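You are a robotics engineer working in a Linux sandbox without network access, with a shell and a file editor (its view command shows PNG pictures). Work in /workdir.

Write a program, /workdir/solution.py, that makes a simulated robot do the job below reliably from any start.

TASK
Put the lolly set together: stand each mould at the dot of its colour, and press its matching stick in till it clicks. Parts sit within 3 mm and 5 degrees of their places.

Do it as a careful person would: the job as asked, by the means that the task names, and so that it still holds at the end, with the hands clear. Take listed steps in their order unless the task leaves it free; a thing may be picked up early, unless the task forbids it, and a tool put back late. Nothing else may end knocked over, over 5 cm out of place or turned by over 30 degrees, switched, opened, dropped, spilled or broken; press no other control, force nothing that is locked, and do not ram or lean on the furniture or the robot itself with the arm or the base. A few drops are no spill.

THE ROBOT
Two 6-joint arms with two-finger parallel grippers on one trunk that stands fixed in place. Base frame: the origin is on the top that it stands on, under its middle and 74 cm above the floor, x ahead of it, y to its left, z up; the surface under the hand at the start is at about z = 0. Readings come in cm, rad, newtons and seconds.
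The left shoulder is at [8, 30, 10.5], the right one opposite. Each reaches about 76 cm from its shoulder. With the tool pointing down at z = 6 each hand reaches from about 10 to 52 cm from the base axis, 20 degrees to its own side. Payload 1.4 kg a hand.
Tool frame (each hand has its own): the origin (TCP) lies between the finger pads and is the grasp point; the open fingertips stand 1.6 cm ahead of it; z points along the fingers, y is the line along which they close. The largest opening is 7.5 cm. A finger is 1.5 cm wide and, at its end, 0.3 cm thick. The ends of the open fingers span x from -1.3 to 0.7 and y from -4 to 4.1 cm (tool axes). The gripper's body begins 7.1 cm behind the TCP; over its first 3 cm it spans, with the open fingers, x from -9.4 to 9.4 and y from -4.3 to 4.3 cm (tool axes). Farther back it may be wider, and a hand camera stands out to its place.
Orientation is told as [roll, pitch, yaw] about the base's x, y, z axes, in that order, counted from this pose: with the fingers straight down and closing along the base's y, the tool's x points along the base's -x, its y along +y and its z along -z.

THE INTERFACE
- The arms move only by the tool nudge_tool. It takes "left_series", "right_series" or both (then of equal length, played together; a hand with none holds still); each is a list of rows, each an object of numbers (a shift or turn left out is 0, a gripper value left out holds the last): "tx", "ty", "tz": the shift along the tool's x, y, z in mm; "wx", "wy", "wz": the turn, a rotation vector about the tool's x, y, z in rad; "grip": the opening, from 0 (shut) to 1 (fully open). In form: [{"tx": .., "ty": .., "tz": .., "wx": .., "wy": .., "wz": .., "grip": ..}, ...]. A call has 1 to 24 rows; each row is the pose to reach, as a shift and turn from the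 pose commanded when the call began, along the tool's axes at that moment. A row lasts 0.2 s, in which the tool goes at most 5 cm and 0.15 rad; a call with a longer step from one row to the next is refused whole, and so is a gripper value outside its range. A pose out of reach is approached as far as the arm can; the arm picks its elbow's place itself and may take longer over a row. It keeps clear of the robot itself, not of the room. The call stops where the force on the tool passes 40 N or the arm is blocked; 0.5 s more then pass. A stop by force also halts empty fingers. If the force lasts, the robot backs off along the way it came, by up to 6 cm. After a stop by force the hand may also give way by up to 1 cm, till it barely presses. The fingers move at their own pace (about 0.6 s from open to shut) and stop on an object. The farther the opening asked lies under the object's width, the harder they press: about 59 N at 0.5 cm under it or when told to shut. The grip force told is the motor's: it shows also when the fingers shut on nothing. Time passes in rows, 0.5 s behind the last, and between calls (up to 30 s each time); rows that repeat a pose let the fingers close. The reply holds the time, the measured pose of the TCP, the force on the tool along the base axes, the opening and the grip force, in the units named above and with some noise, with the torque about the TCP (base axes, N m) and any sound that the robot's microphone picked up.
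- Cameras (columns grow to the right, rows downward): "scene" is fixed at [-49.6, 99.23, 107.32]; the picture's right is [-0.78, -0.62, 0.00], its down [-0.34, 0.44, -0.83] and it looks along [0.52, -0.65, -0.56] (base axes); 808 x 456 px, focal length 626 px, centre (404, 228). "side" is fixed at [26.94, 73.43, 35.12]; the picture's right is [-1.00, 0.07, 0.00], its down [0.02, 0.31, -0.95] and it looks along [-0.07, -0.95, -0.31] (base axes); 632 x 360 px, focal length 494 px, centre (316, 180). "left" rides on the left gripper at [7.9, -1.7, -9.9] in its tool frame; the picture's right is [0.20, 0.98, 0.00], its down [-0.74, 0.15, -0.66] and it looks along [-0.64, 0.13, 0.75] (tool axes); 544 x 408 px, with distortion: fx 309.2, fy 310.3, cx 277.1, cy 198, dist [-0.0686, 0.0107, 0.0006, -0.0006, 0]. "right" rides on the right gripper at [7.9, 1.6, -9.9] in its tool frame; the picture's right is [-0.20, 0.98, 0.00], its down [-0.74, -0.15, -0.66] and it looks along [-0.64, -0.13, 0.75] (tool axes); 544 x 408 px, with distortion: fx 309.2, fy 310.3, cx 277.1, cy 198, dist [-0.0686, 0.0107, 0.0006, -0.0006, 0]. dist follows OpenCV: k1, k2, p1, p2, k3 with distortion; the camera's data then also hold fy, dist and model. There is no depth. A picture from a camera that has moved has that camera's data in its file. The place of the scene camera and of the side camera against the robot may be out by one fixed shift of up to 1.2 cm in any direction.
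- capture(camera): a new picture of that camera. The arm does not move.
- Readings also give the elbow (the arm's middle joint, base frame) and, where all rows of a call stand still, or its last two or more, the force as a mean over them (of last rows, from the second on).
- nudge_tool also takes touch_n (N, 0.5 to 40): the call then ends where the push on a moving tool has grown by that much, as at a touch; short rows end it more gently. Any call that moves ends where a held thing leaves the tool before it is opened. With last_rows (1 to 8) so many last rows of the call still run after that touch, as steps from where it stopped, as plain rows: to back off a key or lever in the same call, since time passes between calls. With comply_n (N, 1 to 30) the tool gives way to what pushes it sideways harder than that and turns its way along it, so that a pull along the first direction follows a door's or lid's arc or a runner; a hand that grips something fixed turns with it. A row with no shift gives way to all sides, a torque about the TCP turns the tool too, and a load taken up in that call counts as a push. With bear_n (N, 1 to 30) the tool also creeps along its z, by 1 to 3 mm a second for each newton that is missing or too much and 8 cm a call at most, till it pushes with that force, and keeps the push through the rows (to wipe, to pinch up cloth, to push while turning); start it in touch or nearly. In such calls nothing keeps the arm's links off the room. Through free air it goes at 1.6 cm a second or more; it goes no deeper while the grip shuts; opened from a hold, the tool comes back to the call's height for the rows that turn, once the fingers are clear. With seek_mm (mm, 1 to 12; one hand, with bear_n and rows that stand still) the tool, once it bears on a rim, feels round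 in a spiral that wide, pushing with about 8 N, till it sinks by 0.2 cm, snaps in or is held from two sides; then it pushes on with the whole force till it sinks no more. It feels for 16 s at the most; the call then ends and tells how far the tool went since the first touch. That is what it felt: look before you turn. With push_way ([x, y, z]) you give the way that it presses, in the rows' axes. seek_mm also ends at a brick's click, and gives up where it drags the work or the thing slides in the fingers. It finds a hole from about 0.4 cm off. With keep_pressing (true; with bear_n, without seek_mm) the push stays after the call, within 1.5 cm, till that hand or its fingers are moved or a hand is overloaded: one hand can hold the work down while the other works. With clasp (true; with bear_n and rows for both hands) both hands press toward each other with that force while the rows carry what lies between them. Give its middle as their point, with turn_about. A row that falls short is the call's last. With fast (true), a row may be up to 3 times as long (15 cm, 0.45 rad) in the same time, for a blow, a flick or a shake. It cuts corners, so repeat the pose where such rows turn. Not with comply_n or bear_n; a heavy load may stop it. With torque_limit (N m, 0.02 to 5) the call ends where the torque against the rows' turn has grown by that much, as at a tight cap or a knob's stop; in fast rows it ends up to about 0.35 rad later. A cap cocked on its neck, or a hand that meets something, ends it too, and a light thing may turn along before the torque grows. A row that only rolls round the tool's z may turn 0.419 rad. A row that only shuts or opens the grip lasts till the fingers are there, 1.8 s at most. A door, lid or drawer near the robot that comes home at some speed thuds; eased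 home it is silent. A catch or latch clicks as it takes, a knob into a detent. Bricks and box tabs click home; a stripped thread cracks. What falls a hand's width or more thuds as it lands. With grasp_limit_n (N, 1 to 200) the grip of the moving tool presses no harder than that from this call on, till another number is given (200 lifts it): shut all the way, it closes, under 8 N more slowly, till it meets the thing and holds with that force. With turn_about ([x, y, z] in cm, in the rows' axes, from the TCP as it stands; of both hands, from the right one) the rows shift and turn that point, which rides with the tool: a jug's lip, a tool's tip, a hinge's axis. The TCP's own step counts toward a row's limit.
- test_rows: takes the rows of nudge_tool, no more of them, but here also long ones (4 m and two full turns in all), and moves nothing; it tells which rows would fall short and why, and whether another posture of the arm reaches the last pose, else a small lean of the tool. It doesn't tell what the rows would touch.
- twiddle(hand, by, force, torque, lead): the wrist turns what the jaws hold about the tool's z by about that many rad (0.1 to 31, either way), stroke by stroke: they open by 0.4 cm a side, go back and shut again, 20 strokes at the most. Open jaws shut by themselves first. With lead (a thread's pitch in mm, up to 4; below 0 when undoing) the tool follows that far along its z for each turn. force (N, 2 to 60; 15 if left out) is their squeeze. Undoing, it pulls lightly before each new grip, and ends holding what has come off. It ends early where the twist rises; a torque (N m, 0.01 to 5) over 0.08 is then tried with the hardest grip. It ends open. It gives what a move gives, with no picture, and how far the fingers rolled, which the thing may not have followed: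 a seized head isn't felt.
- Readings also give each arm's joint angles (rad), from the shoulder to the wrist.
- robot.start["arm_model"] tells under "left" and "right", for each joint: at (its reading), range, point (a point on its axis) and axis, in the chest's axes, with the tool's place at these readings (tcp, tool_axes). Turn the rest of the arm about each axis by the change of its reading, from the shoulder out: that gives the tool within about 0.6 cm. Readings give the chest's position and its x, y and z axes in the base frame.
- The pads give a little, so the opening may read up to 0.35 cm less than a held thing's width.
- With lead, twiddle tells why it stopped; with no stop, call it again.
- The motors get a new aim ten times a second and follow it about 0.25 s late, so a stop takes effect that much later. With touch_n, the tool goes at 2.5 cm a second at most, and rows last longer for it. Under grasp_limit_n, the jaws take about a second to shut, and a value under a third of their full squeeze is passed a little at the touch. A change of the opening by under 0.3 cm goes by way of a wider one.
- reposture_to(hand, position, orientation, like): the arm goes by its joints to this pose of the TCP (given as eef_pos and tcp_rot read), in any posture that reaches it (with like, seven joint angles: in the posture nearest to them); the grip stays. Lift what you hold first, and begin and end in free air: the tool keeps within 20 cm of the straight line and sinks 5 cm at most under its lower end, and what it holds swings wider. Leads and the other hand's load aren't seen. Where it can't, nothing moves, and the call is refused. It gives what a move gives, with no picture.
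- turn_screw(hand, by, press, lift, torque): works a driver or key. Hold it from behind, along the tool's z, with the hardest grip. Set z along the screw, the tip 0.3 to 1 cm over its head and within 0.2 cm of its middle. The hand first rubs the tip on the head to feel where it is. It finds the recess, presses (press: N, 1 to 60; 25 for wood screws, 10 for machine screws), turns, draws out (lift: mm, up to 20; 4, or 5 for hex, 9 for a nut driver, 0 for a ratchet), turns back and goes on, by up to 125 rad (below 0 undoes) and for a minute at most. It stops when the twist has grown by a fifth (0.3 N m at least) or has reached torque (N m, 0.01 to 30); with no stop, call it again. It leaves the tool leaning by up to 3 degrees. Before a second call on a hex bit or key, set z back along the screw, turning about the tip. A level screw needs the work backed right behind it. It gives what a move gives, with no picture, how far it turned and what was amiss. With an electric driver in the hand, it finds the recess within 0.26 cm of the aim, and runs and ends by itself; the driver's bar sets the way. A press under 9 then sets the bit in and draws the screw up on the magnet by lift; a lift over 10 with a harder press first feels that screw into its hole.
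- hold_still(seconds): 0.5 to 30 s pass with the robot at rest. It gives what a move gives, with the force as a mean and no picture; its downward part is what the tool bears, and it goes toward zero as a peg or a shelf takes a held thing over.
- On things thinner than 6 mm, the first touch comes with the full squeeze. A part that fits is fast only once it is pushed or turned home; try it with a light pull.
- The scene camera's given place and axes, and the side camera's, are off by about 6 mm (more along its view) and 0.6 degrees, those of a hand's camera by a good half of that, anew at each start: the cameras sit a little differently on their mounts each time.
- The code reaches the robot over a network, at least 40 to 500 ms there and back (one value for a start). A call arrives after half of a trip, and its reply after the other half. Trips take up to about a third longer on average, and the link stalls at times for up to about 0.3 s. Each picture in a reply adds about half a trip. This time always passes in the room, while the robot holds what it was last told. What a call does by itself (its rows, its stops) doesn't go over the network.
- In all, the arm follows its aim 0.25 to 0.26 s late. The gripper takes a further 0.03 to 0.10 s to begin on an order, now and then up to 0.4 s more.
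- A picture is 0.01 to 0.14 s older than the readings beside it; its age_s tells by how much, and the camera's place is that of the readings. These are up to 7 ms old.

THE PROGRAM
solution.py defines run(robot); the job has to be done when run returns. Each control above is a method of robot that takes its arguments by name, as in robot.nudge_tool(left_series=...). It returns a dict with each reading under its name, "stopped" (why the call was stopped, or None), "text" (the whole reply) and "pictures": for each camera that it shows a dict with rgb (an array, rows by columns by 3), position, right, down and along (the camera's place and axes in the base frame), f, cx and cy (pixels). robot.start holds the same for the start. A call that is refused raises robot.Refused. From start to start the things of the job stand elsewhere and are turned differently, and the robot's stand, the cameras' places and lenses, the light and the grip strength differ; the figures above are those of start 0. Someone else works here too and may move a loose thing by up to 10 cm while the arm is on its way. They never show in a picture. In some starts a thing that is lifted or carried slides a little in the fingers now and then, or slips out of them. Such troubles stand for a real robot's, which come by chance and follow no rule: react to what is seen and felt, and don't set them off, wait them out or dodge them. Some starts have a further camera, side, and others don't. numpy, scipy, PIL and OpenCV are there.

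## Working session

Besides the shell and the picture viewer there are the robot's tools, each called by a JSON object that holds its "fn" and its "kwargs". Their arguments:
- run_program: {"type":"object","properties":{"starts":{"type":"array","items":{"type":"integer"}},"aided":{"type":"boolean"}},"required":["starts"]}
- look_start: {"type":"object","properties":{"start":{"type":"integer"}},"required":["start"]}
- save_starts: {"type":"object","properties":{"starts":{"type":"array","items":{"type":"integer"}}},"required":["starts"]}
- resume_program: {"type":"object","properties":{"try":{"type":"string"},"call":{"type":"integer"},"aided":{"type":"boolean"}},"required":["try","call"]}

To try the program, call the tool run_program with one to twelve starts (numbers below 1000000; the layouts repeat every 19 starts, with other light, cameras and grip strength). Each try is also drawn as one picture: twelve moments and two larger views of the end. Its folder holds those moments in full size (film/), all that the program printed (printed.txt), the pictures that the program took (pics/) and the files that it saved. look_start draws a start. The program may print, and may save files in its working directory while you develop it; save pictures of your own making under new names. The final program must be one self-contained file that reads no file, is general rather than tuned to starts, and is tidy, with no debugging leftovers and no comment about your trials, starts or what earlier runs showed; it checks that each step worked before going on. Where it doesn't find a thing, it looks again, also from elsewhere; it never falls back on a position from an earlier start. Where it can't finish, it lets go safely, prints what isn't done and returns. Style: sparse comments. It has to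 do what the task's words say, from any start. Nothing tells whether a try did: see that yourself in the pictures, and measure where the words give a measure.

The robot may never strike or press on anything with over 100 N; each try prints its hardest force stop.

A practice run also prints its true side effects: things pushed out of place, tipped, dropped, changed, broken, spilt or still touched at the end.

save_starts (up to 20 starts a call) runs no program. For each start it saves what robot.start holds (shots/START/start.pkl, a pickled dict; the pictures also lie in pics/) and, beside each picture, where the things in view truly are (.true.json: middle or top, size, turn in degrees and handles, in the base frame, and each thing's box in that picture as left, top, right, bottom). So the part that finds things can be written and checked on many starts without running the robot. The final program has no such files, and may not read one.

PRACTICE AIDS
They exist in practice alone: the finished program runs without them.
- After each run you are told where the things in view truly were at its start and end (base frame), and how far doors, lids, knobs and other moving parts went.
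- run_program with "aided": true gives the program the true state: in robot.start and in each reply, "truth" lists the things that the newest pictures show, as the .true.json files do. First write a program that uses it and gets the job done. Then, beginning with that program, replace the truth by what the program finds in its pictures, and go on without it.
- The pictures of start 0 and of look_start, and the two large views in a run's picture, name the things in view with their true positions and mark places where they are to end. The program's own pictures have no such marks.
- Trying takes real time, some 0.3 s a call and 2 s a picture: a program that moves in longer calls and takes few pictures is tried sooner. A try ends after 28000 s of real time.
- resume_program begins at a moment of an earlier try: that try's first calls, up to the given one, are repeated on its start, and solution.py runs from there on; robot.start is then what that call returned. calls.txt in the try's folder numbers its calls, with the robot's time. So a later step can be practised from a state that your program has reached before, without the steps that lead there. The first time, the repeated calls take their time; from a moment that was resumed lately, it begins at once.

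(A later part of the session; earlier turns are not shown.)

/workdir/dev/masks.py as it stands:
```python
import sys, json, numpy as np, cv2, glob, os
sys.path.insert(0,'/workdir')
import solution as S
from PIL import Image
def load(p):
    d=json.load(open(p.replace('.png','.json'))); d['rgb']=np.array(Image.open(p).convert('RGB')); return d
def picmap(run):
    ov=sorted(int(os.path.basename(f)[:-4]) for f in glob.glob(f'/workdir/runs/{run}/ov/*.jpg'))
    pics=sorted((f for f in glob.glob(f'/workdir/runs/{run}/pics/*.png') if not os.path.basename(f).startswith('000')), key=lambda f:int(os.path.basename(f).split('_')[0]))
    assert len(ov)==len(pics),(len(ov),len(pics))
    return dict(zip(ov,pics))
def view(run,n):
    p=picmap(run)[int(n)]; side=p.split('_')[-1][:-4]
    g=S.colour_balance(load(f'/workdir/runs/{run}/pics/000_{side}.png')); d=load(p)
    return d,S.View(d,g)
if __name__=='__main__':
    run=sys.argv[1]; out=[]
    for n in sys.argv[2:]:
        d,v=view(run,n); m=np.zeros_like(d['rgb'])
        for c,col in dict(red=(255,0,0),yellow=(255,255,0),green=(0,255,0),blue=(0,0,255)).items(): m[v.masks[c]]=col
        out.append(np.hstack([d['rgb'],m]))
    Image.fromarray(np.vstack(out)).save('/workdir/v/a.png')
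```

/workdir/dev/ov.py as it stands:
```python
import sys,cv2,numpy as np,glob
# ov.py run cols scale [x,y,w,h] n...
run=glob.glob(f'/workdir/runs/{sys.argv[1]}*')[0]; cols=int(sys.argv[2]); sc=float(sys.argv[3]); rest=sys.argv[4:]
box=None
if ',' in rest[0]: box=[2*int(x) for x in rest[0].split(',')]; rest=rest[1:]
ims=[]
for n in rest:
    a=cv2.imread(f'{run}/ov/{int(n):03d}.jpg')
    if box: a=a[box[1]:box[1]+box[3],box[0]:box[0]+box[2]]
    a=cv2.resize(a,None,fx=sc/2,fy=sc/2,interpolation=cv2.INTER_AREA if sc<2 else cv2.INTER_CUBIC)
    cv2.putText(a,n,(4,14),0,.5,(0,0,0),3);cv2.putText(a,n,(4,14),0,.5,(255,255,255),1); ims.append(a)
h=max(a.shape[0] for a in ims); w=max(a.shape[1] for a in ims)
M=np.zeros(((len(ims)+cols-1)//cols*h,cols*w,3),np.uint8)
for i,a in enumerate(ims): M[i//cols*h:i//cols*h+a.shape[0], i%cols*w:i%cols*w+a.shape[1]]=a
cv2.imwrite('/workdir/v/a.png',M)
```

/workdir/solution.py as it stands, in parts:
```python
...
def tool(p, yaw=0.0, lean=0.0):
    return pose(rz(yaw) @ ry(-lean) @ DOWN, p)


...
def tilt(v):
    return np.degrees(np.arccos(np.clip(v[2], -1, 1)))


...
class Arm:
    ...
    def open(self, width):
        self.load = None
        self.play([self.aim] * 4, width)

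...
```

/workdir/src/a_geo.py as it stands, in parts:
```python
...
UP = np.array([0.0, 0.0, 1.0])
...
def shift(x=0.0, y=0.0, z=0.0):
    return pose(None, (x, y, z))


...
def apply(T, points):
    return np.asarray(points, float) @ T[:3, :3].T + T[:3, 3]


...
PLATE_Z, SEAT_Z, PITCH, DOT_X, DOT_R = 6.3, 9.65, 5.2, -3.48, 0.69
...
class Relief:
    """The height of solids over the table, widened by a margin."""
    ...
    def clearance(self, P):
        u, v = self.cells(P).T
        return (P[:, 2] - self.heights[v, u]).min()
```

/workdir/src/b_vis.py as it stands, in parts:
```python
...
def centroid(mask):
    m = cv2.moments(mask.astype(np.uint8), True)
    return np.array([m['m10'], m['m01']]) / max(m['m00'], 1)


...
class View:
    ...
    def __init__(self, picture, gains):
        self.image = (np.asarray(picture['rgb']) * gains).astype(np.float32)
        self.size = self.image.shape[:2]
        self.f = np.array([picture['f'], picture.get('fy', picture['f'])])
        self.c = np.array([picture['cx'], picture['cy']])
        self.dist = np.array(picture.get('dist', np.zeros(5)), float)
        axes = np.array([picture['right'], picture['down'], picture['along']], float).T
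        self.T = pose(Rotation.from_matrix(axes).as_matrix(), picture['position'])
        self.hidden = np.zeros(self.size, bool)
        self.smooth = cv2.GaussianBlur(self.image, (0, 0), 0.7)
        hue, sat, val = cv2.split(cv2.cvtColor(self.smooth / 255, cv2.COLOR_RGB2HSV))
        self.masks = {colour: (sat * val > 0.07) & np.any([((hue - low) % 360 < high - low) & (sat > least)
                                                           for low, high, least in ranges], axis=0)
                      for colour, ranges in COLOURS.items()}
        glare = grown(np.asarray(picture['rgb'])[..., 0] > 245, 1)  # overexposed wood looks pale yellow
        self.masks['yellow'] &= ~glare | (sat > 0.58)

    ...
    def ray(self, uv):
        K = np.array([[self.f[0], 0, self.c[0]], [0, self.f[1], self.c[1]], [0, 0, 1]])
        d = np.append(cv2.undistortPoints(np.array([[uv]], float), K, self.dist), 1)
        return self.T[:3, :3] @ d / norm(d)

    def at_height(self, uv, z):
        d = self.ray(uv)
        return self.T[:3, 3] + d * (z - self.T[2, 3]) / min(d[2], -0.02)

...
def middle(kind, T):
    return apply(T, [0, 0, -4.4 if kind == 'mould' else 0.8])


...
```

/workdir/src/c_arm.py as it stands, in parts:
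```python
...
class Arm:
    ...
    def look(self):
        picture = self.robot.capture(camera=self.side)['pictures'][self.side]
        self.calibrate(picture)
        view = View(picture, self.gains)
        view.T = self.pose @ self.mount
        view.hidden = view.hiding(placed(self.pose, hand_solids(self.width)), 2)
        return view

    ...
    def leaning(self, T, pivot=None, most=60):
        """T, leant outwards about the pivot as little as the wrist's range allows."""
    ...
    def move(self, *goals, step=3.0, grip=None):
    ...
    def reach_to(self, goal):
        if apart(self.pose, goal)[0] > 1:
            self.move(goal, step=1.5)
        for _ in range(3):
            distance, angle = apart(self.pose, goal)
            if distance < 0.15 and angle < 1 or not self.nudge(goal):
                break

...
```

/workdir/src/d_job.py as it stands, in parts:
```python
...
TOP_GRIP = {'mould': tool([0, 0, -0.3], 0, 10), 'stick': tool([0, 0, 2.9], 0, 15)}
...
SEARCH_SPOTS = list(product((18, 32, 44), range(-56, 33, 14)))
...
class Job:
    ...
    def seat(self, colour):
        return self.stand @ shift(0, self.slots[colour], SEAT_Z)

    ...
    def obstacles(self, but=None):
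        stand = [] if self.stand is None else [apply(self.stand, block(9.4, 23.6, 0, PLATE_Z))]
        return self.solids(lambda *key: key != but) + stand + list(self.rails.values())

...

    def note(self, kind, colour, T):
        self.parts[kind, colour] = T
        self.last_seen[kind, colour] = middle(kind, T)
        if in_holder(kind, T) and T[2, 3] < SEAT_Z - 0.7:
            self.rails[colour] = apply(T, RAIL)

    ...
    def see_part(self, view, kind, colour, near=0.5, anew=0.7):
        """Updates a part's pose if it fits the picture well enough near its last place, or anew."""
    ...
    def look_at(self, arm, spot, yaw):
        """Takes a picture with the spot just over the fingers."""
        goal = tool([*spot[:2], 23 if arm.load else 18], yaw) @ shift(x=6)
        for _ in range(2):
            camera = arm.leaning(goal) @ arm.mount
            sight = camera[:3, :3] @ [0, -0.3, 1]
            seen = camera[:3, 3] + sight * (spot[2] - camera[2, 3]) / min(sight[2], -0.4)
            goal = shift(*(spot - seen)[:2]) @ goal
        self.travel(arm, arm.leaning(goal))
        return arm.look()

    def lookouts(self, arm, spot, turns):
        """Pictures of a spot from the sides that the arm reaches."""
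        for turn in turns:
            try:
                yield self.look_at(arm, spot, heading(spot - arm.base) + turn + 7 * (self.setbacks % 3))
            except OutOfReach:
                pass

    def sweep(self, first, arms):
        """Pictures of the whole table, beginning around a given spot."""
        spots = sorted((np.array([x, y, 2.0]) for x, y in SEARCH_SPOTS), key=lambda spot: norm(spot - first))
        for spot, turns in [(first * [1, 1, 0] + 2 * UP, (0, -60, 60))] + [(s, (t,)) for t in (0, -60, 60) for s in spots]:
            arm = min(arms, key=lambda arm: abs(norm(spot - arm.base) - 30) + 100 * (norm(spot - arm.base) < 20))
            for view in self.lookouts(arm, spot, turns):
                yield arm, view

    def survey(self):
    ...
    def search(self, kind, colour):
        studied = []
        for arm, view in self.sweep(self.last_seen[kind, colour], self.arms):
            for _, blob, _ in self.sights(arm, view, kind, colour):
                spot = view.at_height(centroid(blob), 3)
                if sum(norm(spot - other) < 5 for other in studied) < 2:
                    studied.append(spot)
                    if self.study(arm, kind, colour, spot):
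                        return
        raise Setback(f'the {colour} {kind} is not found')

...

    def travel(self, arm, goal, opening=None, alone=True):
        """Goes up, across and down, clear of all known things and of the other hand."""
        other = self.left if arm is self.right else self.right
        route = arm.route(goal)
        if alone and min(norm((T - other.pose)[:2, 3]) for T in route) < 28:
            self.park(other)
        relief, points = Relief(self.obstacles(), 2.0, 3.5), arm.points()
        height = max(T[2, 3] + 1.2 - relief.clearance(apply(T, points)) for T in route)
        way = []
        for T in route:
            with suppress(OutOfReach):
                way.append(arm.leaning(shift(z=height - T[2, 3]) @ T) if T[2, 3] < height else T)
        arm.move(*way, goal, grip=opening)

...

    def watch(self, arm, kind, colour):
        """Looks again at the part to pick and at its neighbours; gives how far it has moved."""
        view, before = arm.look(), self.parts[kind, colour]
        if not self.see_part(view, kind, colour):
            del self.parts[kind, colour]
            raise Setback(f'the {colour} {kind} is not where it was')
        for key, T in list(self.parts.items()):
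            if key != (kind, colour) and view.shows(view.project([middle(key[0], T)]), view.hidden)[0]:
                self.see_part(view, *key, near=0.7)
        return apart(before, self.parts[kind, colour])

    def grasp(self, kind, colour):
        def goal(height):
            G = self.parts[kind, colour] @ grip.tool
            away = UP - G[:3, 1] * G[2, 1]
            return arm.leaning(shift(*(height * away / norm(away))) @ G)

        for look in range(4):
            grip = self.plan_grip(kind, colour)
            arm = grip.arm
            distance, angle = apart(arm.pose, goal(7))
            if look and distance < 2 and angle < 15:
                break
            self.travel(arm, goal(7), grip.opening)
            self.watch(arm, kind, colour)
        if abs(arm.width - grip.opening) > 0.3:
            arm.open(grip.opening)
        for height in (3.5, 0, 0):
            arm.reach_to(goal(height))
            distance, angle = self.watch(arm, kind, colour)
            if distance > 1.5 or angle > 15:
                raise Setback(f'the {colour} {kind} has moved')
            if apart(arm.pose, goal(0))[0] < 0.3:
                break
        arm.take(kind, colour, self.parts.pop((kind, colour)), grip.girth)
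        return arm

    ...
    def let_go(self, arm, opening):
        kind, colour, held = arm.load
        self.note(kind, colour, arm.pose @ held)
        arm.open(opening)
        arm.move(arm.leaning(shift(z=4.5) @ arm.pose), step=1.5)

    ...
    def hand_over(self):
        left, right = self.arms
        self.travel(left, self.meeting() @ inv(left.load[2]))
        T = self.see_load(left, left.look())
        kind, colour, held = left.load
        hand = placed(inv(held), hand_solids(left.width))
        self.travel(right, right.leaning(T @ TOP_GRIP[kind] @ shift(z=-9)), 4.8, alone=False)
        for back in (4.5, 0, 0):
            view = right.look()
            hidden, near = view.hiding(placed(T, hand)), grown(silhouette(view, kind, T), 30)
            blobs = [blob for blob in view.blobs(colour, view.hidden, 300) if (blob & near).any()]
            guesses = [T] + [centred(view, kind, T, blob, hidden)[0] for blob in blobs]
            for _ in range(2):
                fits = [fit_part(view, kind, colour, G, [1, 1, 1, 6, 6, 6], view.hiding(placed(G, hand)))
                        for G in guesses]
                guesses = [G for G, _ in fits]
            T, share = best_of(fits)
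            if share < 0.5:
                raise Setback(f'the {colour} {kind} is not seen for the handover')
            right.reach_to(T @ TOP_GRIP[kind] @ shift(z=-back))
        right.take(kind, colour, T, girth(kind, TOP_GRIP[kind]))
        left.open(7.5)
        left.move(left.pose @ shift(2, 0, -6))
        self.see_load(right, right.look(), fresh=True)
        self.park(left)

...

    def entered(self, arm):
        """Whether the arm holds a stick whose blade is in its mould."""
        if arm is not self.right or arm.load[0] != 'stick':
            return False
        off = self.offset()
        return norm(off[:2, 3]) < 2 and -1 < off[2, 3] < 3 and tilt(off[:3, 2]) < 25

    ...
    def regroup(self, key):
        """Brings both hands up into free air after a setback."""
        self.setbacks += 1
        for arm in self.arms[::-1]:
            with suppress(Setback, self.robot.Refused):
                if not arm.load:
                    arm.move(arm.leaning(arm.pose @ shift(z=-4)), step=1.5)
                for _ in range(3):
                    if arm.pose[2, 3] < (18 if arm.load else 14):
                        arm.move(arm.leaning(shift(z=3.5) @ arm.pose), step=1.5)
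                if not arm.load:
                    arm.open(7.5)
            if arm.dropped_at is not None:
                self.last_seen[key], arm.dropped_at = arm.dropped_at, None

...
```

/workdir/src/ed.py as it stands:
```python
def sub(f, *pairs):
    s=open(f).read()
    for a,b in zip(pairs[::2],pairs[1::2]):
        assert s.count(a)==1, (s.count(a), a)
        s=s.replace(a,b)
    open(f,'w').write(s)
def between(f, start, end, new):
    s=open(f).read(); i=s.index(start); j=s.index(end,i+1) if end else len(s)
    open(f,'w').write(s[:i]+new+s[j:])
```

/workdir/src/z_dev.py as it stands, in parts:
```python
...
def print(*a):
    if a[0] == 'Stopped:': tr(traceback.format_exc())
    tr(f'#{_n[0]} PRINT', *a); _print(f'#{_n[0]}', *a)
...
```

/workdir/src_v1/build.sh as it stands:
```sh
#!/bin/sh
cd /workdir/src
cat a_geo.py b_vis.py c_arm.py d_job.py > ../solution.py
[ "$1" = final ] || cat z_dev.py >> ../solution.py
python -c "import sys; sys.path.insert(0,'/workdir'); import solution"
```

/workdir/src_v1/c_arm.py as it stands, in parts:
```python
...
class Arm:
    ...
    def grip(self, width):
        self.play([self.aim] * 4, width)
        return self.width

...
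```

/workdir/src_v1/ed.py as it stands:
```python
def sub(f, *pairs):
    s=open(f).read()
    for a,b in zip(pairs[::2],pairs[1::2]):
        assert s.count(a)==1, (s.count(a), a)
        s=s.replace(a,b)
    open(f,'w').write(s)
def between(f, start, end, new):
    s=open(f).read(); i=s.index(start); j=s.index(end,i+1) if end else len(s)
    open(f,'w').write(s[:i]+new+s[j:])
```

```bash
cd /workdir; awk '/^#386 t=/,/^#401 t=/' runs/014_start29/trace.txt | cut -c1-190; python dev/ov.py 014_start29 3 0.8 264 266 268 388 390 392 394 397 399
```

```text
#386 t=680.5 == park ['right']
  #387 l n=11 at [ 31.47 -22.16  17.25] off [ 0.95  0.13 -0.75] [0.55 0.14 1.41] F [ 2.4  0.  -1. ] w 7.49 
  #388 stand [0.73, 0.37] [ 36.41 -20.33   1.04] 20.0 bend [-1.97  1.73  1.3 ] ([36.9, -19.4, 3.2], 20.0)
  #388 find red mould 0.10 mid [ 35.21 -14.16   6.37] zaxis [0.03 0.   1.  ] xhead 6.2 ([34.3, -12.1, 5.3], -71.0)
#388 t=684.7 == park ['right']
  #389 l n=18 at [40.85  4.87 17.69] off [ 0.09 -0.54 -0.31] [-0.15  0.21 -0.  ] F [ 2.2 -2.4  1.9] w 7.52 
  #390 stand NOT SEEN [0.25]
  #390 find red mould 0.01 mid [30.91 -8.93  2.94] zaxis [ 0.   -0.07  1.  ] xhead 52.7 ([33.6, -9.3, 5.6], -94.0)
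  #391 r n=13 at [ 29.56 -24.79  17.98] off [ 0.03 -0.17 -0.02] [-0.29 -0.35 -0.05] F [-2.1 -0.4 -0.9] w 7.5 
  #392 stand NOT SEEN [0.1, 0.08]
  #392 find red mould: none
  #393 r n=12 at [ 13.78 -14.55  17.88] off [ 0.48  0.1  -0.12] [-0.22 -0.63 -0.45] F [ 1.2 -0.3  0.9] w 7.5 
  #394 stand NOT SEEN [0.41]
  #394 find red mould 0.29 mid [32.23 -9.53  7.77] zaxis [0.02 0.05 1.  ] xhead 22.2 ([33.6, -9.3, 5.6], -94.0)
#394 t=696.8 == study ['right', 'stick', 'red']
#394 t=696.8 == park ['left']
  #395 l n=21 at [24.08 32.11 18.12] off [0.08 0.11 0.12] [ 0.24  0.16 -0.58] F [ 0.6 -0.7  0.8] w 7.52 
  #396 r n=8 at [ 26.62 -10.05  17.81] off [-0.08  0.08 -0.19] [ 0.2  -0.18 -0.08] F [-1.9 -0.7 -1.6] w 7.5 
  #397 stand [0.71, 0.13] [ 32.55 -17.18  -0.19] -6.1 bend [-0.28  0.13  0.29] ([33.2, -17.0, 3.2], -4.0)
  #397 find red mould 0.31 mid [32.48 -9.11  7.11] zaxis [-0.04  0.07  1.  ] xhead 3.4 ([33.6, -9.3, 5.6], -94.0)
  #398 r n=19 at [ 29.47 -14.58  17.77] off [ 0.16  0.01 -0.23] [-0.17  0.05 -0.49] F [0.2 0.1 0.5] w 7.5 
  #399 stand [0.69, 0.69] [ 32.86 -17.13   0.43] -7.3 bend [ 1.99 -2.58  0.37] ([33.2, -17.0, 3.2], -4.0)
  #399 find red mould 0.38 mid [33.78 -9.07  6.31] zaxis [-0.02  0.02  1.  ] xhead -7.4 ([33.6, -9.3, 5.6], -94.0)
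  #400 r n=11 at [ 26.38 -13.56  17.8 ] off [ 0.13 -0.11 -0.2 ] [-0.32 -0.31  0.24] F [-0.3 -0.8 -1.7] w 7.5 
  #401 stand [0.81, 0.81] [ 32.63 -17.39  -0.13] -6.4 bend [ 0.   -0.46  0.53] ([33.2, -17.0, 3.2], -4.0)
  #401 find red mould 0.33 mid [33.97 -9.22  5.61] zaxis [-0.08  0.04  1.  ] xhead -11.2 ([33.6, -9.3, 5.6], -94.0)
  SOLVE [397, 399, 401]
  #401 find red stick 0.92 mid [33.92 -8.39 10.65] zaxis [0.09 0.21 0.97] xhead -6.9 ([33.7, -8.4, 9.6], -94.0)
#401 t=712.5 == grasp ['stick', 'red']
```

View /workdir/v/a.png

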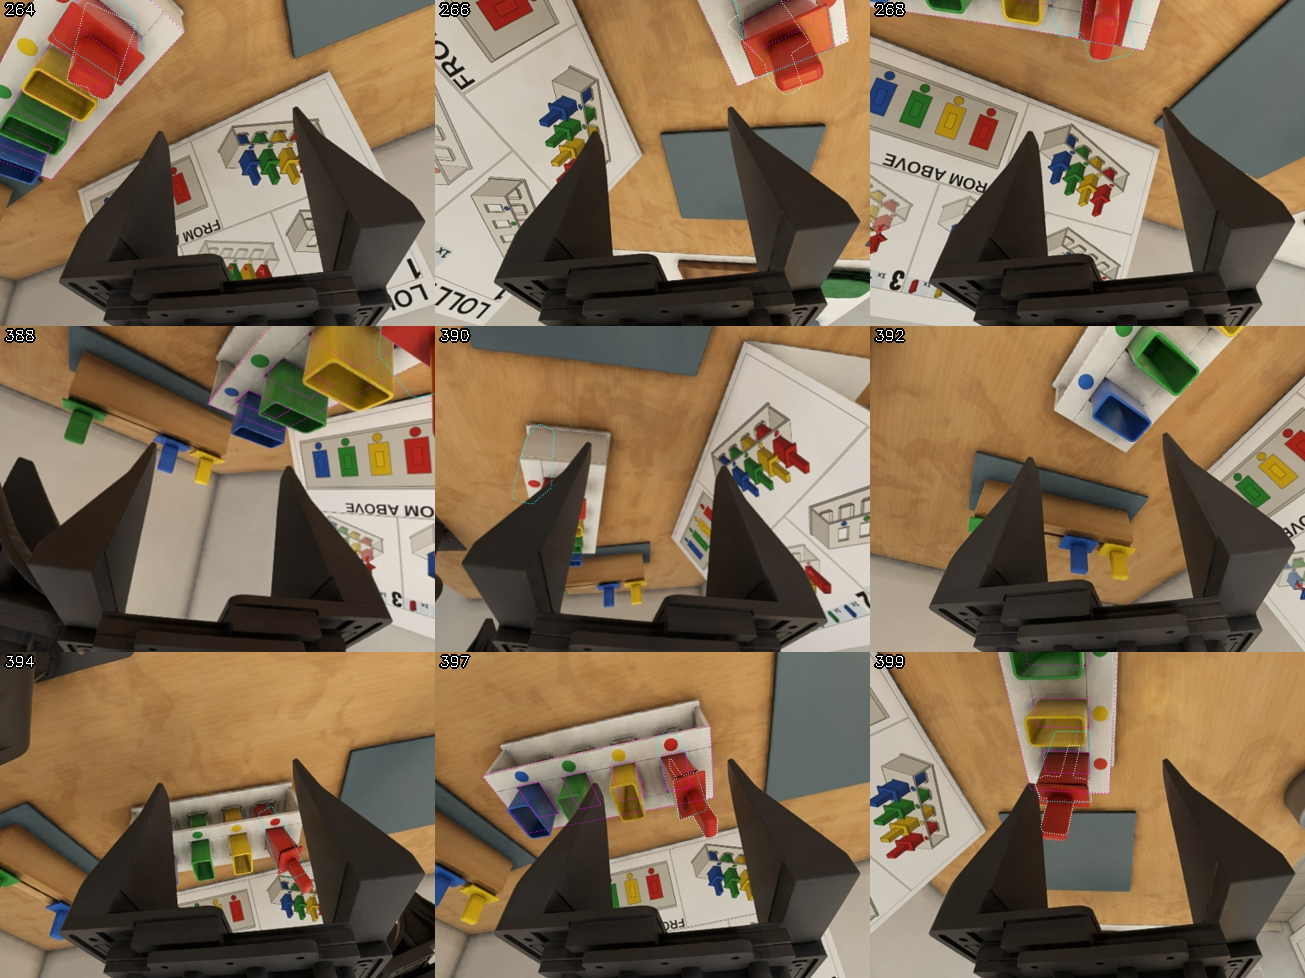

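```bash
cd /workdir; awk '/^#392 PRINT/,/== press_stick/' runs/014_start26/trace.txt | grep -v " [rl] n=\|stand\|mould\|park\|find \(blue\|green\|red\)" | cut -c1-150 | head -90
```

```text
#392 PRINT Trying again: a part has slipped out of the right hand
#392 t=622.5 == regroup []
#396 t=629.4 == search ['stick', 'yellow']
#398 t=632.1 == study ['right', 'stick', 'yellow']
  SOLVE [400, 402, 404]
  #404 find yellow stick 0.86 mid [ 42.43 -34.55   1.64] zaxis [-0.02  0.98 -0.21] xhead -178.4 ([42.4, -35.4, 1.7], 90.0)
#404 t=644.3 == grasp ['stick', 'yellow']
  #404 PLAN right at [ 0.    0.49 -3.5 ] z [-0.   -1.   -0.05] y [-1. -0. -0.] open 3.8
  #406 find yellow stick 0.19 mid [ 43.6  -34.52   3.16] zaxis [ 0.02  0.98 -0.22] xhead 179.8 ([42.4, -35.4, 1.7], 90.0)
  #406 find yellow stick 0.15 mid [ 43.56 -33.03   7.51] zaxis [0.02 0.08 1.  ] xhead 95.5 ([42.4, -35.4, 1.7], 90.0)
#406 PRINT Trying again: the yellow stick is not where it was
#406 t=656.5 == regroup []
#410 t=664.0 == search ['stick', 'yellow']
#412 t=667.8 == study ['right', 'stick', 'yellow']
  SOLVE [414, 416, 418]
  #418 find yellow stick 0.78 mid [ 43.67 -33.11   1.53] zaxis [ 0.01  0.99 -0.15] xhead -0.0 ([42.4, -35.4, 1.7], 90.0)
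#418 t=680.5 == grasp ['stick', 'yellow']
  #418 PLAN right at [ 0.   -0.49 -3.48] z [-0.    0.99 -0.11] y [1. 0. 0.] open 3.8
  #420 find yellow stick 0.83 mid [ 43.44 -33.83   2.16] zaxis [ 0.01  0.99 -0.14] xhead 0.7 ([42.4, -35.4, 1.7], 90.0)
  #420 PLAN right at [ 0.   -0.49 -3.47] z [-0.    0.99 -0.12] y [ 1.  0. -0.] open 3.8
  #423 find yellow stick 0.69 mid [ 43.06 -34.09   2.24] zaxis [-0.    0.99 -0.15] xhead 1.1 ([42.4, -35.4, 1.7], 90.0)
  #426 find yellow stick 0.59 mid [ 42.66 -34.29   2.07] zaxis [-0.    0.99 -0.16] xhead 1.4 ([42.4, -35.4, 1.7], 90.0)
  #430 find yellow stick 0.60 mid [ 42.65 -34.37   2.19] zaxis [-0.    0.99 -0.17] xhead 1.5 ([42.4, -35.4, 1.7], 90.0)
  #435 load 0.86 tool in part [-0.03 -0.55 -3.45] lean 82.8
#435 t=711.8 == lay_down ['right']
#441 t=727.1 == let_go ['right']
#443 t=731.0 == grasp ['stick', 'yellow']
  #443 PLAN left at [ 0.   -0.5  -3.47] z [-0.    0.92  0.39] y [-1. -0.  0.] open 3.8
  #447 find yellow stick 0.79 mid [22.98 -5.42  1.45] zaxis [ 0.46 -0.86 -0.21] xhead -152.6 ([21.4, -4.4, 1.7], -61.0)
  #447 PLAN left at [ 0.   -0.49 -3.51] z [-0.    0.89  0.46] y [-1. -0.  0.] open 3.8
  #449 find yellow stick 0.80 mid [23.18 -5.33  1.54] zaxis [ 0.46 -0.86 -0.21] xhead -152.3 ([21.4, -4.4, 1.7], -61.0)
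  #449 PLAN left at [ 0.   -0.49 -3.51] z [-0.    0.89  0.46] y [-1.  0. -0.] open 3.8
  #452 find yellow stick 0.70 mid [23.11 -5.62  1.33] zaxis [ 0.45 -0.87 -0.2 ] xhead -153.0 ([21.4, -4.4, 1.7], -61.0)
  #455 find yellow stick 0.53 mid [22.81 -5.89  1.35] zaxis [ 0.46 -0.87 -0.2 ] xhead -152.5 ([21.4, -4.4, 1.7], -61.0)
  #459 find yellow stick 0.51 mid [22.98 -6.06  1.25] zaxis [ 0.46 -0.87 -0.19] xhead -152.5 ([21.4, -4.4, 1.7], -61.0)
  #464 load 0.82 tool in part [ 0.05 -0.54 -3.52] lean 63.8
#464 t=765.1 == hand_over []
  #466 load 0.73 tool in part [-0.05  0.54 -3.52] lean 63.8
#468 PRINT Trying again: the yellow stick is not seen for the handover
#468 t=774.3 == regroup []
#471 t=779.9 == hand_over []
  #474 load 0.79 tool in part [-0.05  0.54 -3.52] lean 63.8
#476 PRINT Trying again: the yellow stick is not seen for the handover
#476 t=791.4 == regroup []
#479 t=797.1 == hand_over []
  #482 load 0.83 tool in part [-0.05  0.54 -3.52] lean 63.8
#484 PRINT Trying again: the yellow stick is not seen for the handover
#484 t=809.0 == regroup []
#487 t=814.6 == lay_down ['left']
#491 t=825.7 == let_go ['left']
#493 t=829.5 == grasp ['stick', 'yellow']
  #493 PLAN left at [ 0.    0.49 -3.5 ] z [ 0.   -0.9   0.44] y [1. 0. 0.] open 3.8
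  #495 find yellow stick 0.75 mid [21.13 -2.83  1.52] zaxis [ 0.48 -0.85 -0.21] xhead 28.7 ([19.6, -1.8, 1.7], -60.0)
  #495 PLAN left at [ 0.    0.49 -3.5 ] z [ 0.   -0.89  0.46] y [ 1.  0. -0.] open 3.8
  #497 find yellow stick 0.50 mid [21.1  -3.01  1.38] zaxis [ 0.47 -0.86 -0.21] xhead 28.1 ([19.6, -1.8, 1.7], -60.0)
  #497 find yellow stick: none
#497 PRINT Trying again: the yellow stick is not where it was
#497 t=834.0 == regroup []
#503 t=844.3 == search ['stick', 'yellow']
#506 t=853.8 == study ['right', 'stick', 'yellow']
  SOLVE [508, 510, 512]
  #512 find yellow stick 0.81 mid [18.27  0.16  1.48] zaxis [ 0.49 -0.81 -0.32] xhead 30.9 ([19.6, -1.8, 1.7], -60.0)
#512 t=866.1 == grasp ['stick', 'yellow']
  #512 PLAN left at [ 0.    0.47 -3.56] z [ 0.   -0.83  0.56] y [ 1. -0. -0.] open 3.8
  #515 find yellow stick 0.67 mid [20.96 -2.6   1.71] zaxis [ 0.48 -0.85 -0.23] xhead 28.9 ([19.6, -1.8, 1.7], -60.0)
  #515 PLAN left at [-0.    0.49 -3.51] z [ 0.   -0.88  0.47] y [ 1. -0. -0.] open 3.8
  #517 find yellow stick 0.82 mid [21.33 -2.74  1.55] zaxis [ 0.48 -0.85 -0.21] xhead 28.9 ([19.6, -1.8, 1.7], -60.0)
  #517 PLAN left at [-0.    0.49 -3.51] z [ 0.   -0.89  0.46] y [ 1. -0.  0.] open 3.8
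  #520 find yellow stick 0.67 mid [21.29 -3.1   1.24] zaxis [ 0.47 -0.86 -0.2 ] xhead 28.1 ([19.6, -1.8, 1.7], -60.0)
  #525 find yellow stick 0.55 mid [20.54 -2.86  1.57] zaxis [ 0.46 -0.85 -0.24] xhead 27.8 ([19.6, -1.8, 1.7], -60.0)
  #527 find yellow stick 0.61 mid [21.48 -3.65  1.01] zaxis [ 0.47 -0.87 -0.18] xhead 27.9 ([19.6, -1.8, 1.7], -60.0)
  #532 load 0.95 tool in part [-0.05  0.95 -4.48] lean 66.3
#532 t=903.0 == hand_over []
  #534 load 0.71 tool in part [-0.05  0.95 -4.48] lean 66.3
#536 PRINT Trying again: the yellow stick is not seen for the handover
#536 t=912.5 == regroup []
#540 t=919.5 == hand_over []
  #543 load 0.72 tool in part [-0.05  0.95 -4.48] lean 66.3
#545 PRINT Trying again: the yellow stick is not seen for the handover
#545 t=931.2 == regroup []
#548 t=936.8 == lay_down ['left']
#552 t=947.8 == let_go ['left']
#554 t=951.6 == fit ['stick', 'green']
#554 t=951.6 == grasp ['stick', 'green']
  #554 PLAN right at [0.  0.  2.9] z [ 0.26  0.   -0.97] y [0. 1. 0.] open 3.8
  #556 PLAN right at [0.  0.  2.9] z [ 0.26  0.   -0.97] y [0. 1. 0.] open 3.8
  #569 load 0.85 tool in part [-0.07  0.04  2.78] lean 15.1
#569 t=971.2 == press_stick []
```

```bash
cd /workdir; python dev/ov.py 014_start26 3 0.8 404 406 426 466 468 536
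```

```text
(no output)
```

View /workdir/v/a.png

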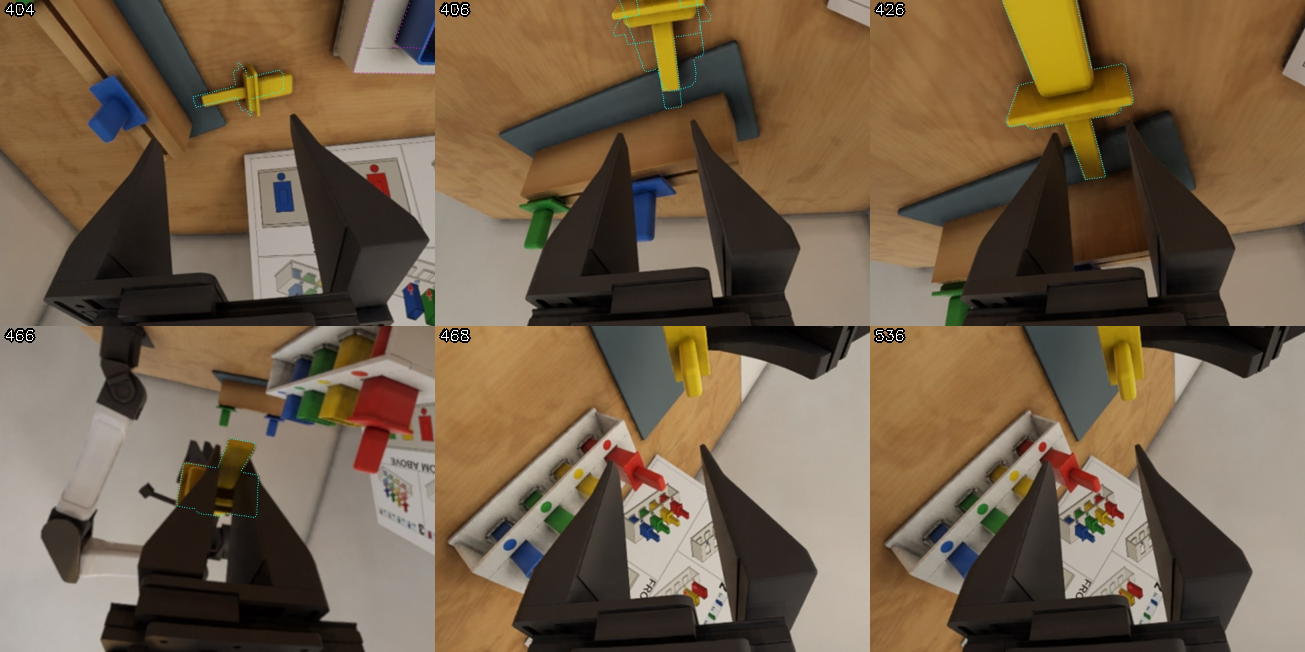

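```bash
cd /workdir; sed -n 731,812p runs/014_start25/trace.txt | grep " load \| r n=" | cut -c1-130 | awk 'NR<16 || NR%4==0'; python dev/ov.py 014_start25 4 1.2 150,40,260,260 458 465 467 471 475 487 499 504
```

```text
  #460 r n=4 at [ 32.57 -14.1   17.11] off [ 0.01 -0.09 -0.89] [-0.21  0.52  0.05] F [-2.2 -1.2 -2.3] w 1.09 
  #461 r n=3 at [ 32.59 -14.08  19.58] off [ 0.02  0.02 -1.03] [-0.27  0.52  0.03] F [-2.3 -1.5 -2.7] w 1.09 
  #464 r n=6 at [ 26.81 -15.38  22.07] off [ 0.44  0.31 -0.93] [-0.41  0.97 -0.01] F [1.4 2.5 1.7] w 1.08 
  #465 load 0.94 tool in part [-0.09  0.01  2.3 ] lean 12.6
  #466 r n=6 at [ 32.39 -14.29  19.69] off [-0.27  0.19 -0.33] [ 1.1   0.61 -0.26] F [-1.6 -1.8  1.9] w 1.08 
  #467 load 0.95 tool in part [-0.09  0.01  2.3 ] lean 12.6
  #468 r n=2 at [ 32.34 -14.12  19.56] off [-0.53  0.14  0.12] [1.15 0.86 0.14] F [-0.2 -1.2  6.5] w 1.08 
  #469 load 0.94 tool in part [-0.09  0.01  2.3 ] lean 12.6
  #470 r n=4 at [ 33.67 -13.81  17.6 ] off [0.55 0.37 1.05] [ 1.85 -2.46 -0.03] F [ 2.   0.1 11.9] w 1.08 
  #471 load 0.84 tool in part [-0.09  0.01  2.3 ] lean 12.6
  #472 r n=4 at [ 33.74 -13.72  17.24] off [1.79 0.56 2.86] [ 2.95 -7.22 -0.33] F [ 2.2 -0.8 19.8] w 1.09 
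  #473 load 0.82 tool in part [-0.09  0.01  2.3 ] lean 12.6
  #474 r n=4 at [ 32.6  -13.88  13.15] off [1.19 0.49 0.82] [ 1.81 -3.23 -0.49] F [ 2.9  0.8 10.4] w 1.08 
  #475 load 1.00 tool in part [-0.09  0.01  2.3 ] lean 12.6
  #476 r n=2 at [ 32.59 -14.01  13.19] off [1.21 0.37 0.46] [ 1.25 -2.95 -0.71] F [ 0.5 -0.7  5.2] w 1.08 
  #477 load 1.00 tool in part [-0.09  0.01  2.3 ] lean 12.6
  #481 load 1.00 tool in part [-0.09  0.01  2.3 ] lean 12.6
  #485 load 1.00 tool in part [-0.09  0.01  2.3 ] lean 12.6
  #489 load 1.00 tool in part [-0.09  0.01  2.3 ] lean 12.6
  #493 load 1.00 tool in part [-0.09  0.01  2.3 ] lean 12.6
  #497 load 1.00 tool in part [-0.11  0.02  2.17] lean 16.7
  #501 r n=4 at [ 32.94 -13.71  12.97] off [ 0.46 -0.02  0.65] [ 0.38 -1.6  -0.14] F [-1.  -0.2  6.3] w 2.97 
```

View /workdir/v/a.png

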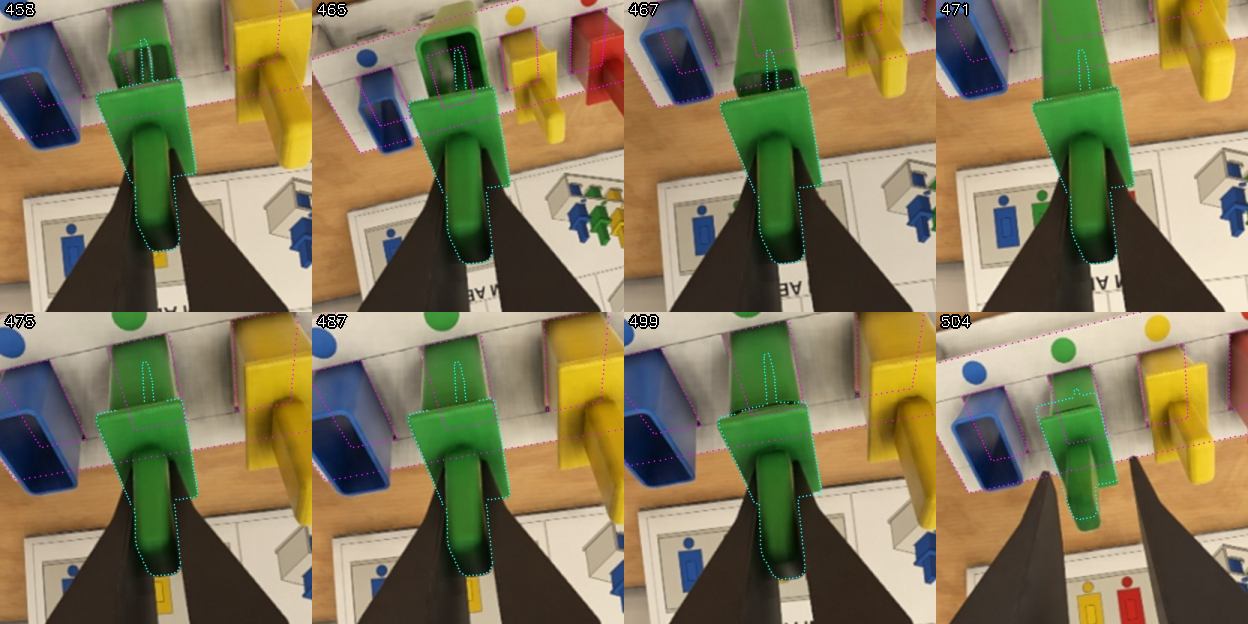

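```bash
cd /workdir; python - <<'E'
import sys; sys.path.insert(0,'dev')
from masks import *
d,v=view('014_start34',401)
hue,sat,val=cv2.split(cv2.cvtColor(v.smooth/255,cv2.COLOR_RGB2HSV))
for y in range(190,250,12):
    print([(int(hue[y,x]),round(float(sat[y,x]),2),round(float(sat[y,x]*val[y,x]),3)) for x in range(236,350,18)])
E
cd src; python - <<'E'
from ed import *
sub('d_job.py',
"""        self.travel(arm, arm.leaning(goal))
        return arm.look()
""",
"""        self.travel(arm, arm.leaning(goal, most=40), floor=3.5 if arm.load else SEAT_Z + 4.5)
        return arm.look()
""",
"""        spots = sorted((np.array([x, y, 2.0]) for x, y in SEARCH_SPOTS), key=lambda spot: norm(spot - first))
        for spot, turns in [(first * [1, 1, 0] + 2 * UP, (0, -60, 60))] + [(s, (t,)) for t in (0, -60, 60) for s in spots]:
""",
"""        spots = sorted((np.array([x, y, 2.0]) for x, y in SEARCH_SPOTS), key=lambda spot: norm(spot - first))
        turns = (0, -60, 60)
        for spot, turn in [(self.landing(first, -UP), t) for t in turns] + [(s, t) for t in turns for s in spots]:
""",
"""            for view in self.lookouts(arm, spot, turns):
                yield arm, view
""",
"""            for view in self.lookouts(arm, spot, [turn]):
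                yield arm, view
""",
"""    def note(self""",
"""    def landing(self, origin, way):
        \"\"\"Where a line down from above comes to just over the table or a known thing.\"\"\"
        relief = Relief(self.obstacles(), 0.6, 0)
        points = (origin + way * (z - origin[2]) / min(way[2], -0.02) for z in range(14, 0, -1))
        return next(p for p in points if relief.clearance(p[None]) < 2.5)

    def note(self""",
"""                spot = view.at_height(centroid(blob), 3)
""", """                spot = self.landing(view.T[:3, 3], view.ray(centroid(blob)))
""",
"opening=None, alone=True):", "opening=None, alone=True, floor=3.5):",
"Relief(self.obstacles(), 2.0, 3.5), arm.points()", "Relief(self.obstacles(), 2.0, floor), arm.points()",
"""        if not self.see_part(view, kind, colour):
            del self""", """        if not self.see_part(view, kind, colour, near):
            del self""",
"def watch(self, arm, kind, colour):", "def watch(self, arm, kind, colour, near):",
"""            self.watch(arm, kind, colour)
        if abs""", """            self.watch(arm, kind, colour, 0.45)
        if abs""",
"distance, angle = self.watch(arm, kind, colour)", "distance, angle = self.watch(arm, kind, colour, 0.3)",
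"""            return arm.leaning(shift(*(height * away / norm(away))) @ G)
""",
"""            aside = max(0, apply(inv(grip.tool), middle(kind, np.eye(4)))[0] - 1) if height > 5 else 0
            return arm.leaning(shift(*(height * away / norm(away))) @ G @ shift(x=aside))
""",
"right.leaning(T @ TOP_GRIP[kind] @ shift(z=-9))", "right.leaning(T @ TOP_GRIP[kind] @ shift(2.5, 0, -9))",
"right.reach_to(T @ TOP_GRIP[kind] @ shift(z=-back))", "right.reach_to(T @ TOP_GRIP[kind] @ shift(back / 5, 0, -back))",
"""    def entered(self, arm):
        \"\"\"Whether the arm holds a stick whose blade is in its mould.\"\"\"
        if arm is not self.right or arm.load[0] != 'stick':
""",
"""    def entered(self, arm, within=3.0):
        \"\"\"Whether the arm holds a stick that is in its mould, within so much of its seat.\"\"\"
        if arm is not self.right or not arm.load or arm.load[0] != 'stick':
""",
"-1 < off[2, 3] < 3 and", "-1 < off[2, 3] < within and",
"""                if not arm.load:
                    arm.move(arm.leaning(arm.pose @ shift(z=-4)), step=1.5)
""",
"""                if self.entered(arm, 1.1):  # lifting it would draw the mould up too
                    self.let_go(arm, 3.0)
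                elif not arm.load:
                    arm.move(arm.leaning(arm.pose @ shift(z=-4)), step=1.5)
""")
E
grep -n "first = " d_job.py
```

```text
[(28, 0.66, 0.093), (105, 0.61, 0.112), (112, 0.57, 0.137), (114, 0.59, 0.145), (100, 0.64, 0.118), (83, 0.87, 0.037), (51, 0.5, 0.087)]
[(28, 0.61, 0.12), (81, 0.88, 0.055), (112, 0.57, 0.123), (111, 0.56, 0.121), (107, 0.61, 0.103), (82, 0.82, 0.057), (72, 0.54, 0.079)]
[(30, 0.6, 0.162), (78, 0.81, 0.061), (110, 0.6, 0.099), (112, 0.62, 0.084), (116, 0.81, 0.08), (86, 0.86, 0.058), (82, 0.56, 0.066)]
[(30, 0.53, 0.187), (83, 0.8, 0.071), (86, 0.79, 0.053), (103, 0.84, 0.046), (98, 0.82, 0.067), (85, 0.78, 0.08), (79, 0.82, 0.051)]
[(33, 0.48, 0.116), (90, 0.73, 0.073), (94, 0.73, 0.074), (107, 0.74, 0.087), (106, 0.66, 0.106), (95, 0.39, 0.088), (34, 0.36, 0.072)]
202:        first = np.array(SURVEY['right'][0][0]) if self.stand is None else self.stand[:3, 3]
```

```bash
cd /workdir/src; python - <<'E'
from ed import *
sub('b_vis.py',
"""        self.masks = {colour: (sat * val > 0.07) & np.any([((hue - low) % 360 < high - low) & (sat > least)
                                                           for low, high, least in ranges], axis=0)
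""",
"""        vivid = sat * val > np.where(sat > 0.7, 0.04, 0.07)
        self.masks = {colour: vivid & np.any([((hue - low) % 360 < high - low) & (sat > least)
                                              for low, high, least in ranges], axis=0)
""")
E
./build.sh; cd ..; python - <<'E'
import sys,pickle,numpy as np
sys.path.insert(0,'.')
import solution as S
st=pickle.load(open('shots/0/start.pkl','rb'))
a=S.Arm(None,'right',dict(st))
for z in (18,23):
    print(z,[(r, (lambda L: round(S.tilt(-L[:3,2])))(a.leaning(S.tool([8+r,-30,z],0),most=90))) for r in range(10,64,5)])
E
cat dev/mock.py | head -60
```

```text
18 [(10, 15), (15, 6), (20, 3), (25, 4), (30, 6), (35, 10), (40, 15), (45, 24), (50, 33), (55, 42), (60, 51)]
23 [(10, 30), (15, 21), (20, 18), (25, 15), (30, 18), (35, 21), (40, 24), (45, 30), (50, 39), (55, 48), (60, 57)]
import sys,pickle,time; sys.path.insert(0,'/workdir')
import solution as S, numpy as np
from solution import *
S._f=sys.stdout; S.tr=lambda *a:None
class Mock:
    Refused=ValueError
    def __init__(s,n=0):
        s.start=pickle.load(open(f'/workdir/shots/{n}/start.pkl','rb')); s.job=None; s.rows=0
    def nudge_tool(s,**k):
        (name,rows),=k.items(); arm=getattr(s.job,name.split('_')[0]); last=np.eye(4); short=False
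        for r in rows:
            D=pose(rot([r['wx'],r['wy'],r['wz']]),np.array([r['tx'],r['ty'],r['tz']])/10)
            d,a=apart(last,D); assert d<=5 and a<=8.6,(d,a); last=D; s.rows+=1
            q=arm.chain.solve(arm.aim@D,-0.0); short|=q is None
        T=arm.aim@D; out={'stopped':None,'text':'out of reach' if short else ''}
        if short: print('SHORT')
        out[arm.side+'_eef_pos']=T[:3,3]; out[arm.side+'_tcp_rot']=Rotation.from_matrix(T[:3,:3]@DOWN).as_euler('xyz')
        if q is not None: out[arm.side+'_joint angles']=np.insert(q,2,0)
        if 'grip' in r: out[arm.side+'_gripper_width']=max(7.5*r['grip'],s.girth)
        return out
def make(n=0):
    m=Mock(n); j=m.job=Job(m); m.girth=0
    j.stand=pose(rz(-5),[35,-17,0]); j.slots=dict(zip(COLOURS,SLOT_YS[::-1]))
    for c,p in zip(COLOURS,[(41,9),(30,20),(31,8),(40,21)]): j.note('mould',c,shift(p[0],p[1]-4.4,0.25)@RESTS['mould'])
    for c,x in zip(COLOURS,(33.6,45.2,27.8,39.4)): j.note('stick',c,shift(x,-45,7.55))
    for a in j.arms: a.move(a.leaning(shift(z=18-a.pose[2,3])@a.pose))
    return m,j
def carry(m,j,kind,c):
    log=[]
    for _ in range(4):
        g=j.plan_grip(kind,c); T=j.parts.pop((kind,c)); G=T@g.tool; a=g.arm
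        log.append(f'{a.side} z{g.tool[2,3]:.1f} lean{tilt(-G[:3,2]):.0f} open{g.opening:.1f} g{g.girth:.1f}')
        m.girth=0; j.travel(a,a.leaning(shift(z=7)@G),g.opening); a.move(G); m.girth=g.girth-.2; a.take(kind,c,T,g.girth); a.move(a.leaning(shift(z=6.5)@G))
        if a is j.right and from_top(g.tool): return log
        if a is j.left and leaves_top_free(kind,g.tool):
            M=j.meeting(); j.travel(a,M@inv(a.load[2])); j.travel(j.right,j.right.leaning(M@TOP_GRIP[kind]@shift(z=-9)),4.8,alone=False); j.right.move(M@TOP_GRIP[kind])
            return log+[f'meet tip{tilt(M[:3,2]):.0f} z{M[2,3]:.0f}']
        j.lay_down(a); T=j.parts[kind,c]; log.append(f'laid {middle(kind,T)} head{heading(T[:3,2]):.0f} tilt{tilt(T[:3,2]):.0f}')
        R=rz(heading(T[:3,2])+90)@rx(90 if kind=='mould' else 103)@rz(0 if abs(T[2,0])<.7 else 90); p=middle(kind,T)
        j.parts[kind,c]=rest(kind,R,p)
    return log+['FAIL']
def rest(kind,R,p,floor=0):
    T=pose(R); T=shift(*(np.append(p[:2],0)-middle(kind,T)))@T
    return shift(z=floor-apply(T,np.vstack(SHAPES[kind]))[:,2].min())@T
if __name__=='__main__':
    for kind in SHAPES:
        for c in COLOURS:
            m,j=make(); t=time.time(); print(kind,c,carry(m,j,kind,c),round(time.time()-t,1),m.rows)
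    rng=np.random.default_rng(int(sys.argv[1]))
    for i in range(int(sys.argv[2])):
        m,j=make(); kind=['mould','stick'][i%2]
        if kind=='stick':
            for c in COLOURS: del j.parts['mould',c]; j.fitted.add(('mould',c))
        while 1:
            p=np.array([rng.uniform(15,48),rng.uniform(-55,28)]); yaw=rng.uniform(-180,180); roll=90*(rng.random()<.25)
            T=rest(kind,rz(yaw)@rx(90 if kind=='mould' else 103+6*roll/90)@rz(roll),p)
            if Relief(j.obstacles((kind,'red')),0.2,0).clearance(filled(placed(T,SHAPES[kind])))>-.05: break
        j.parts[kind,'red']=T
        try: r=carry(m,j,kind,'red')
        except Setback as e: r=e
```

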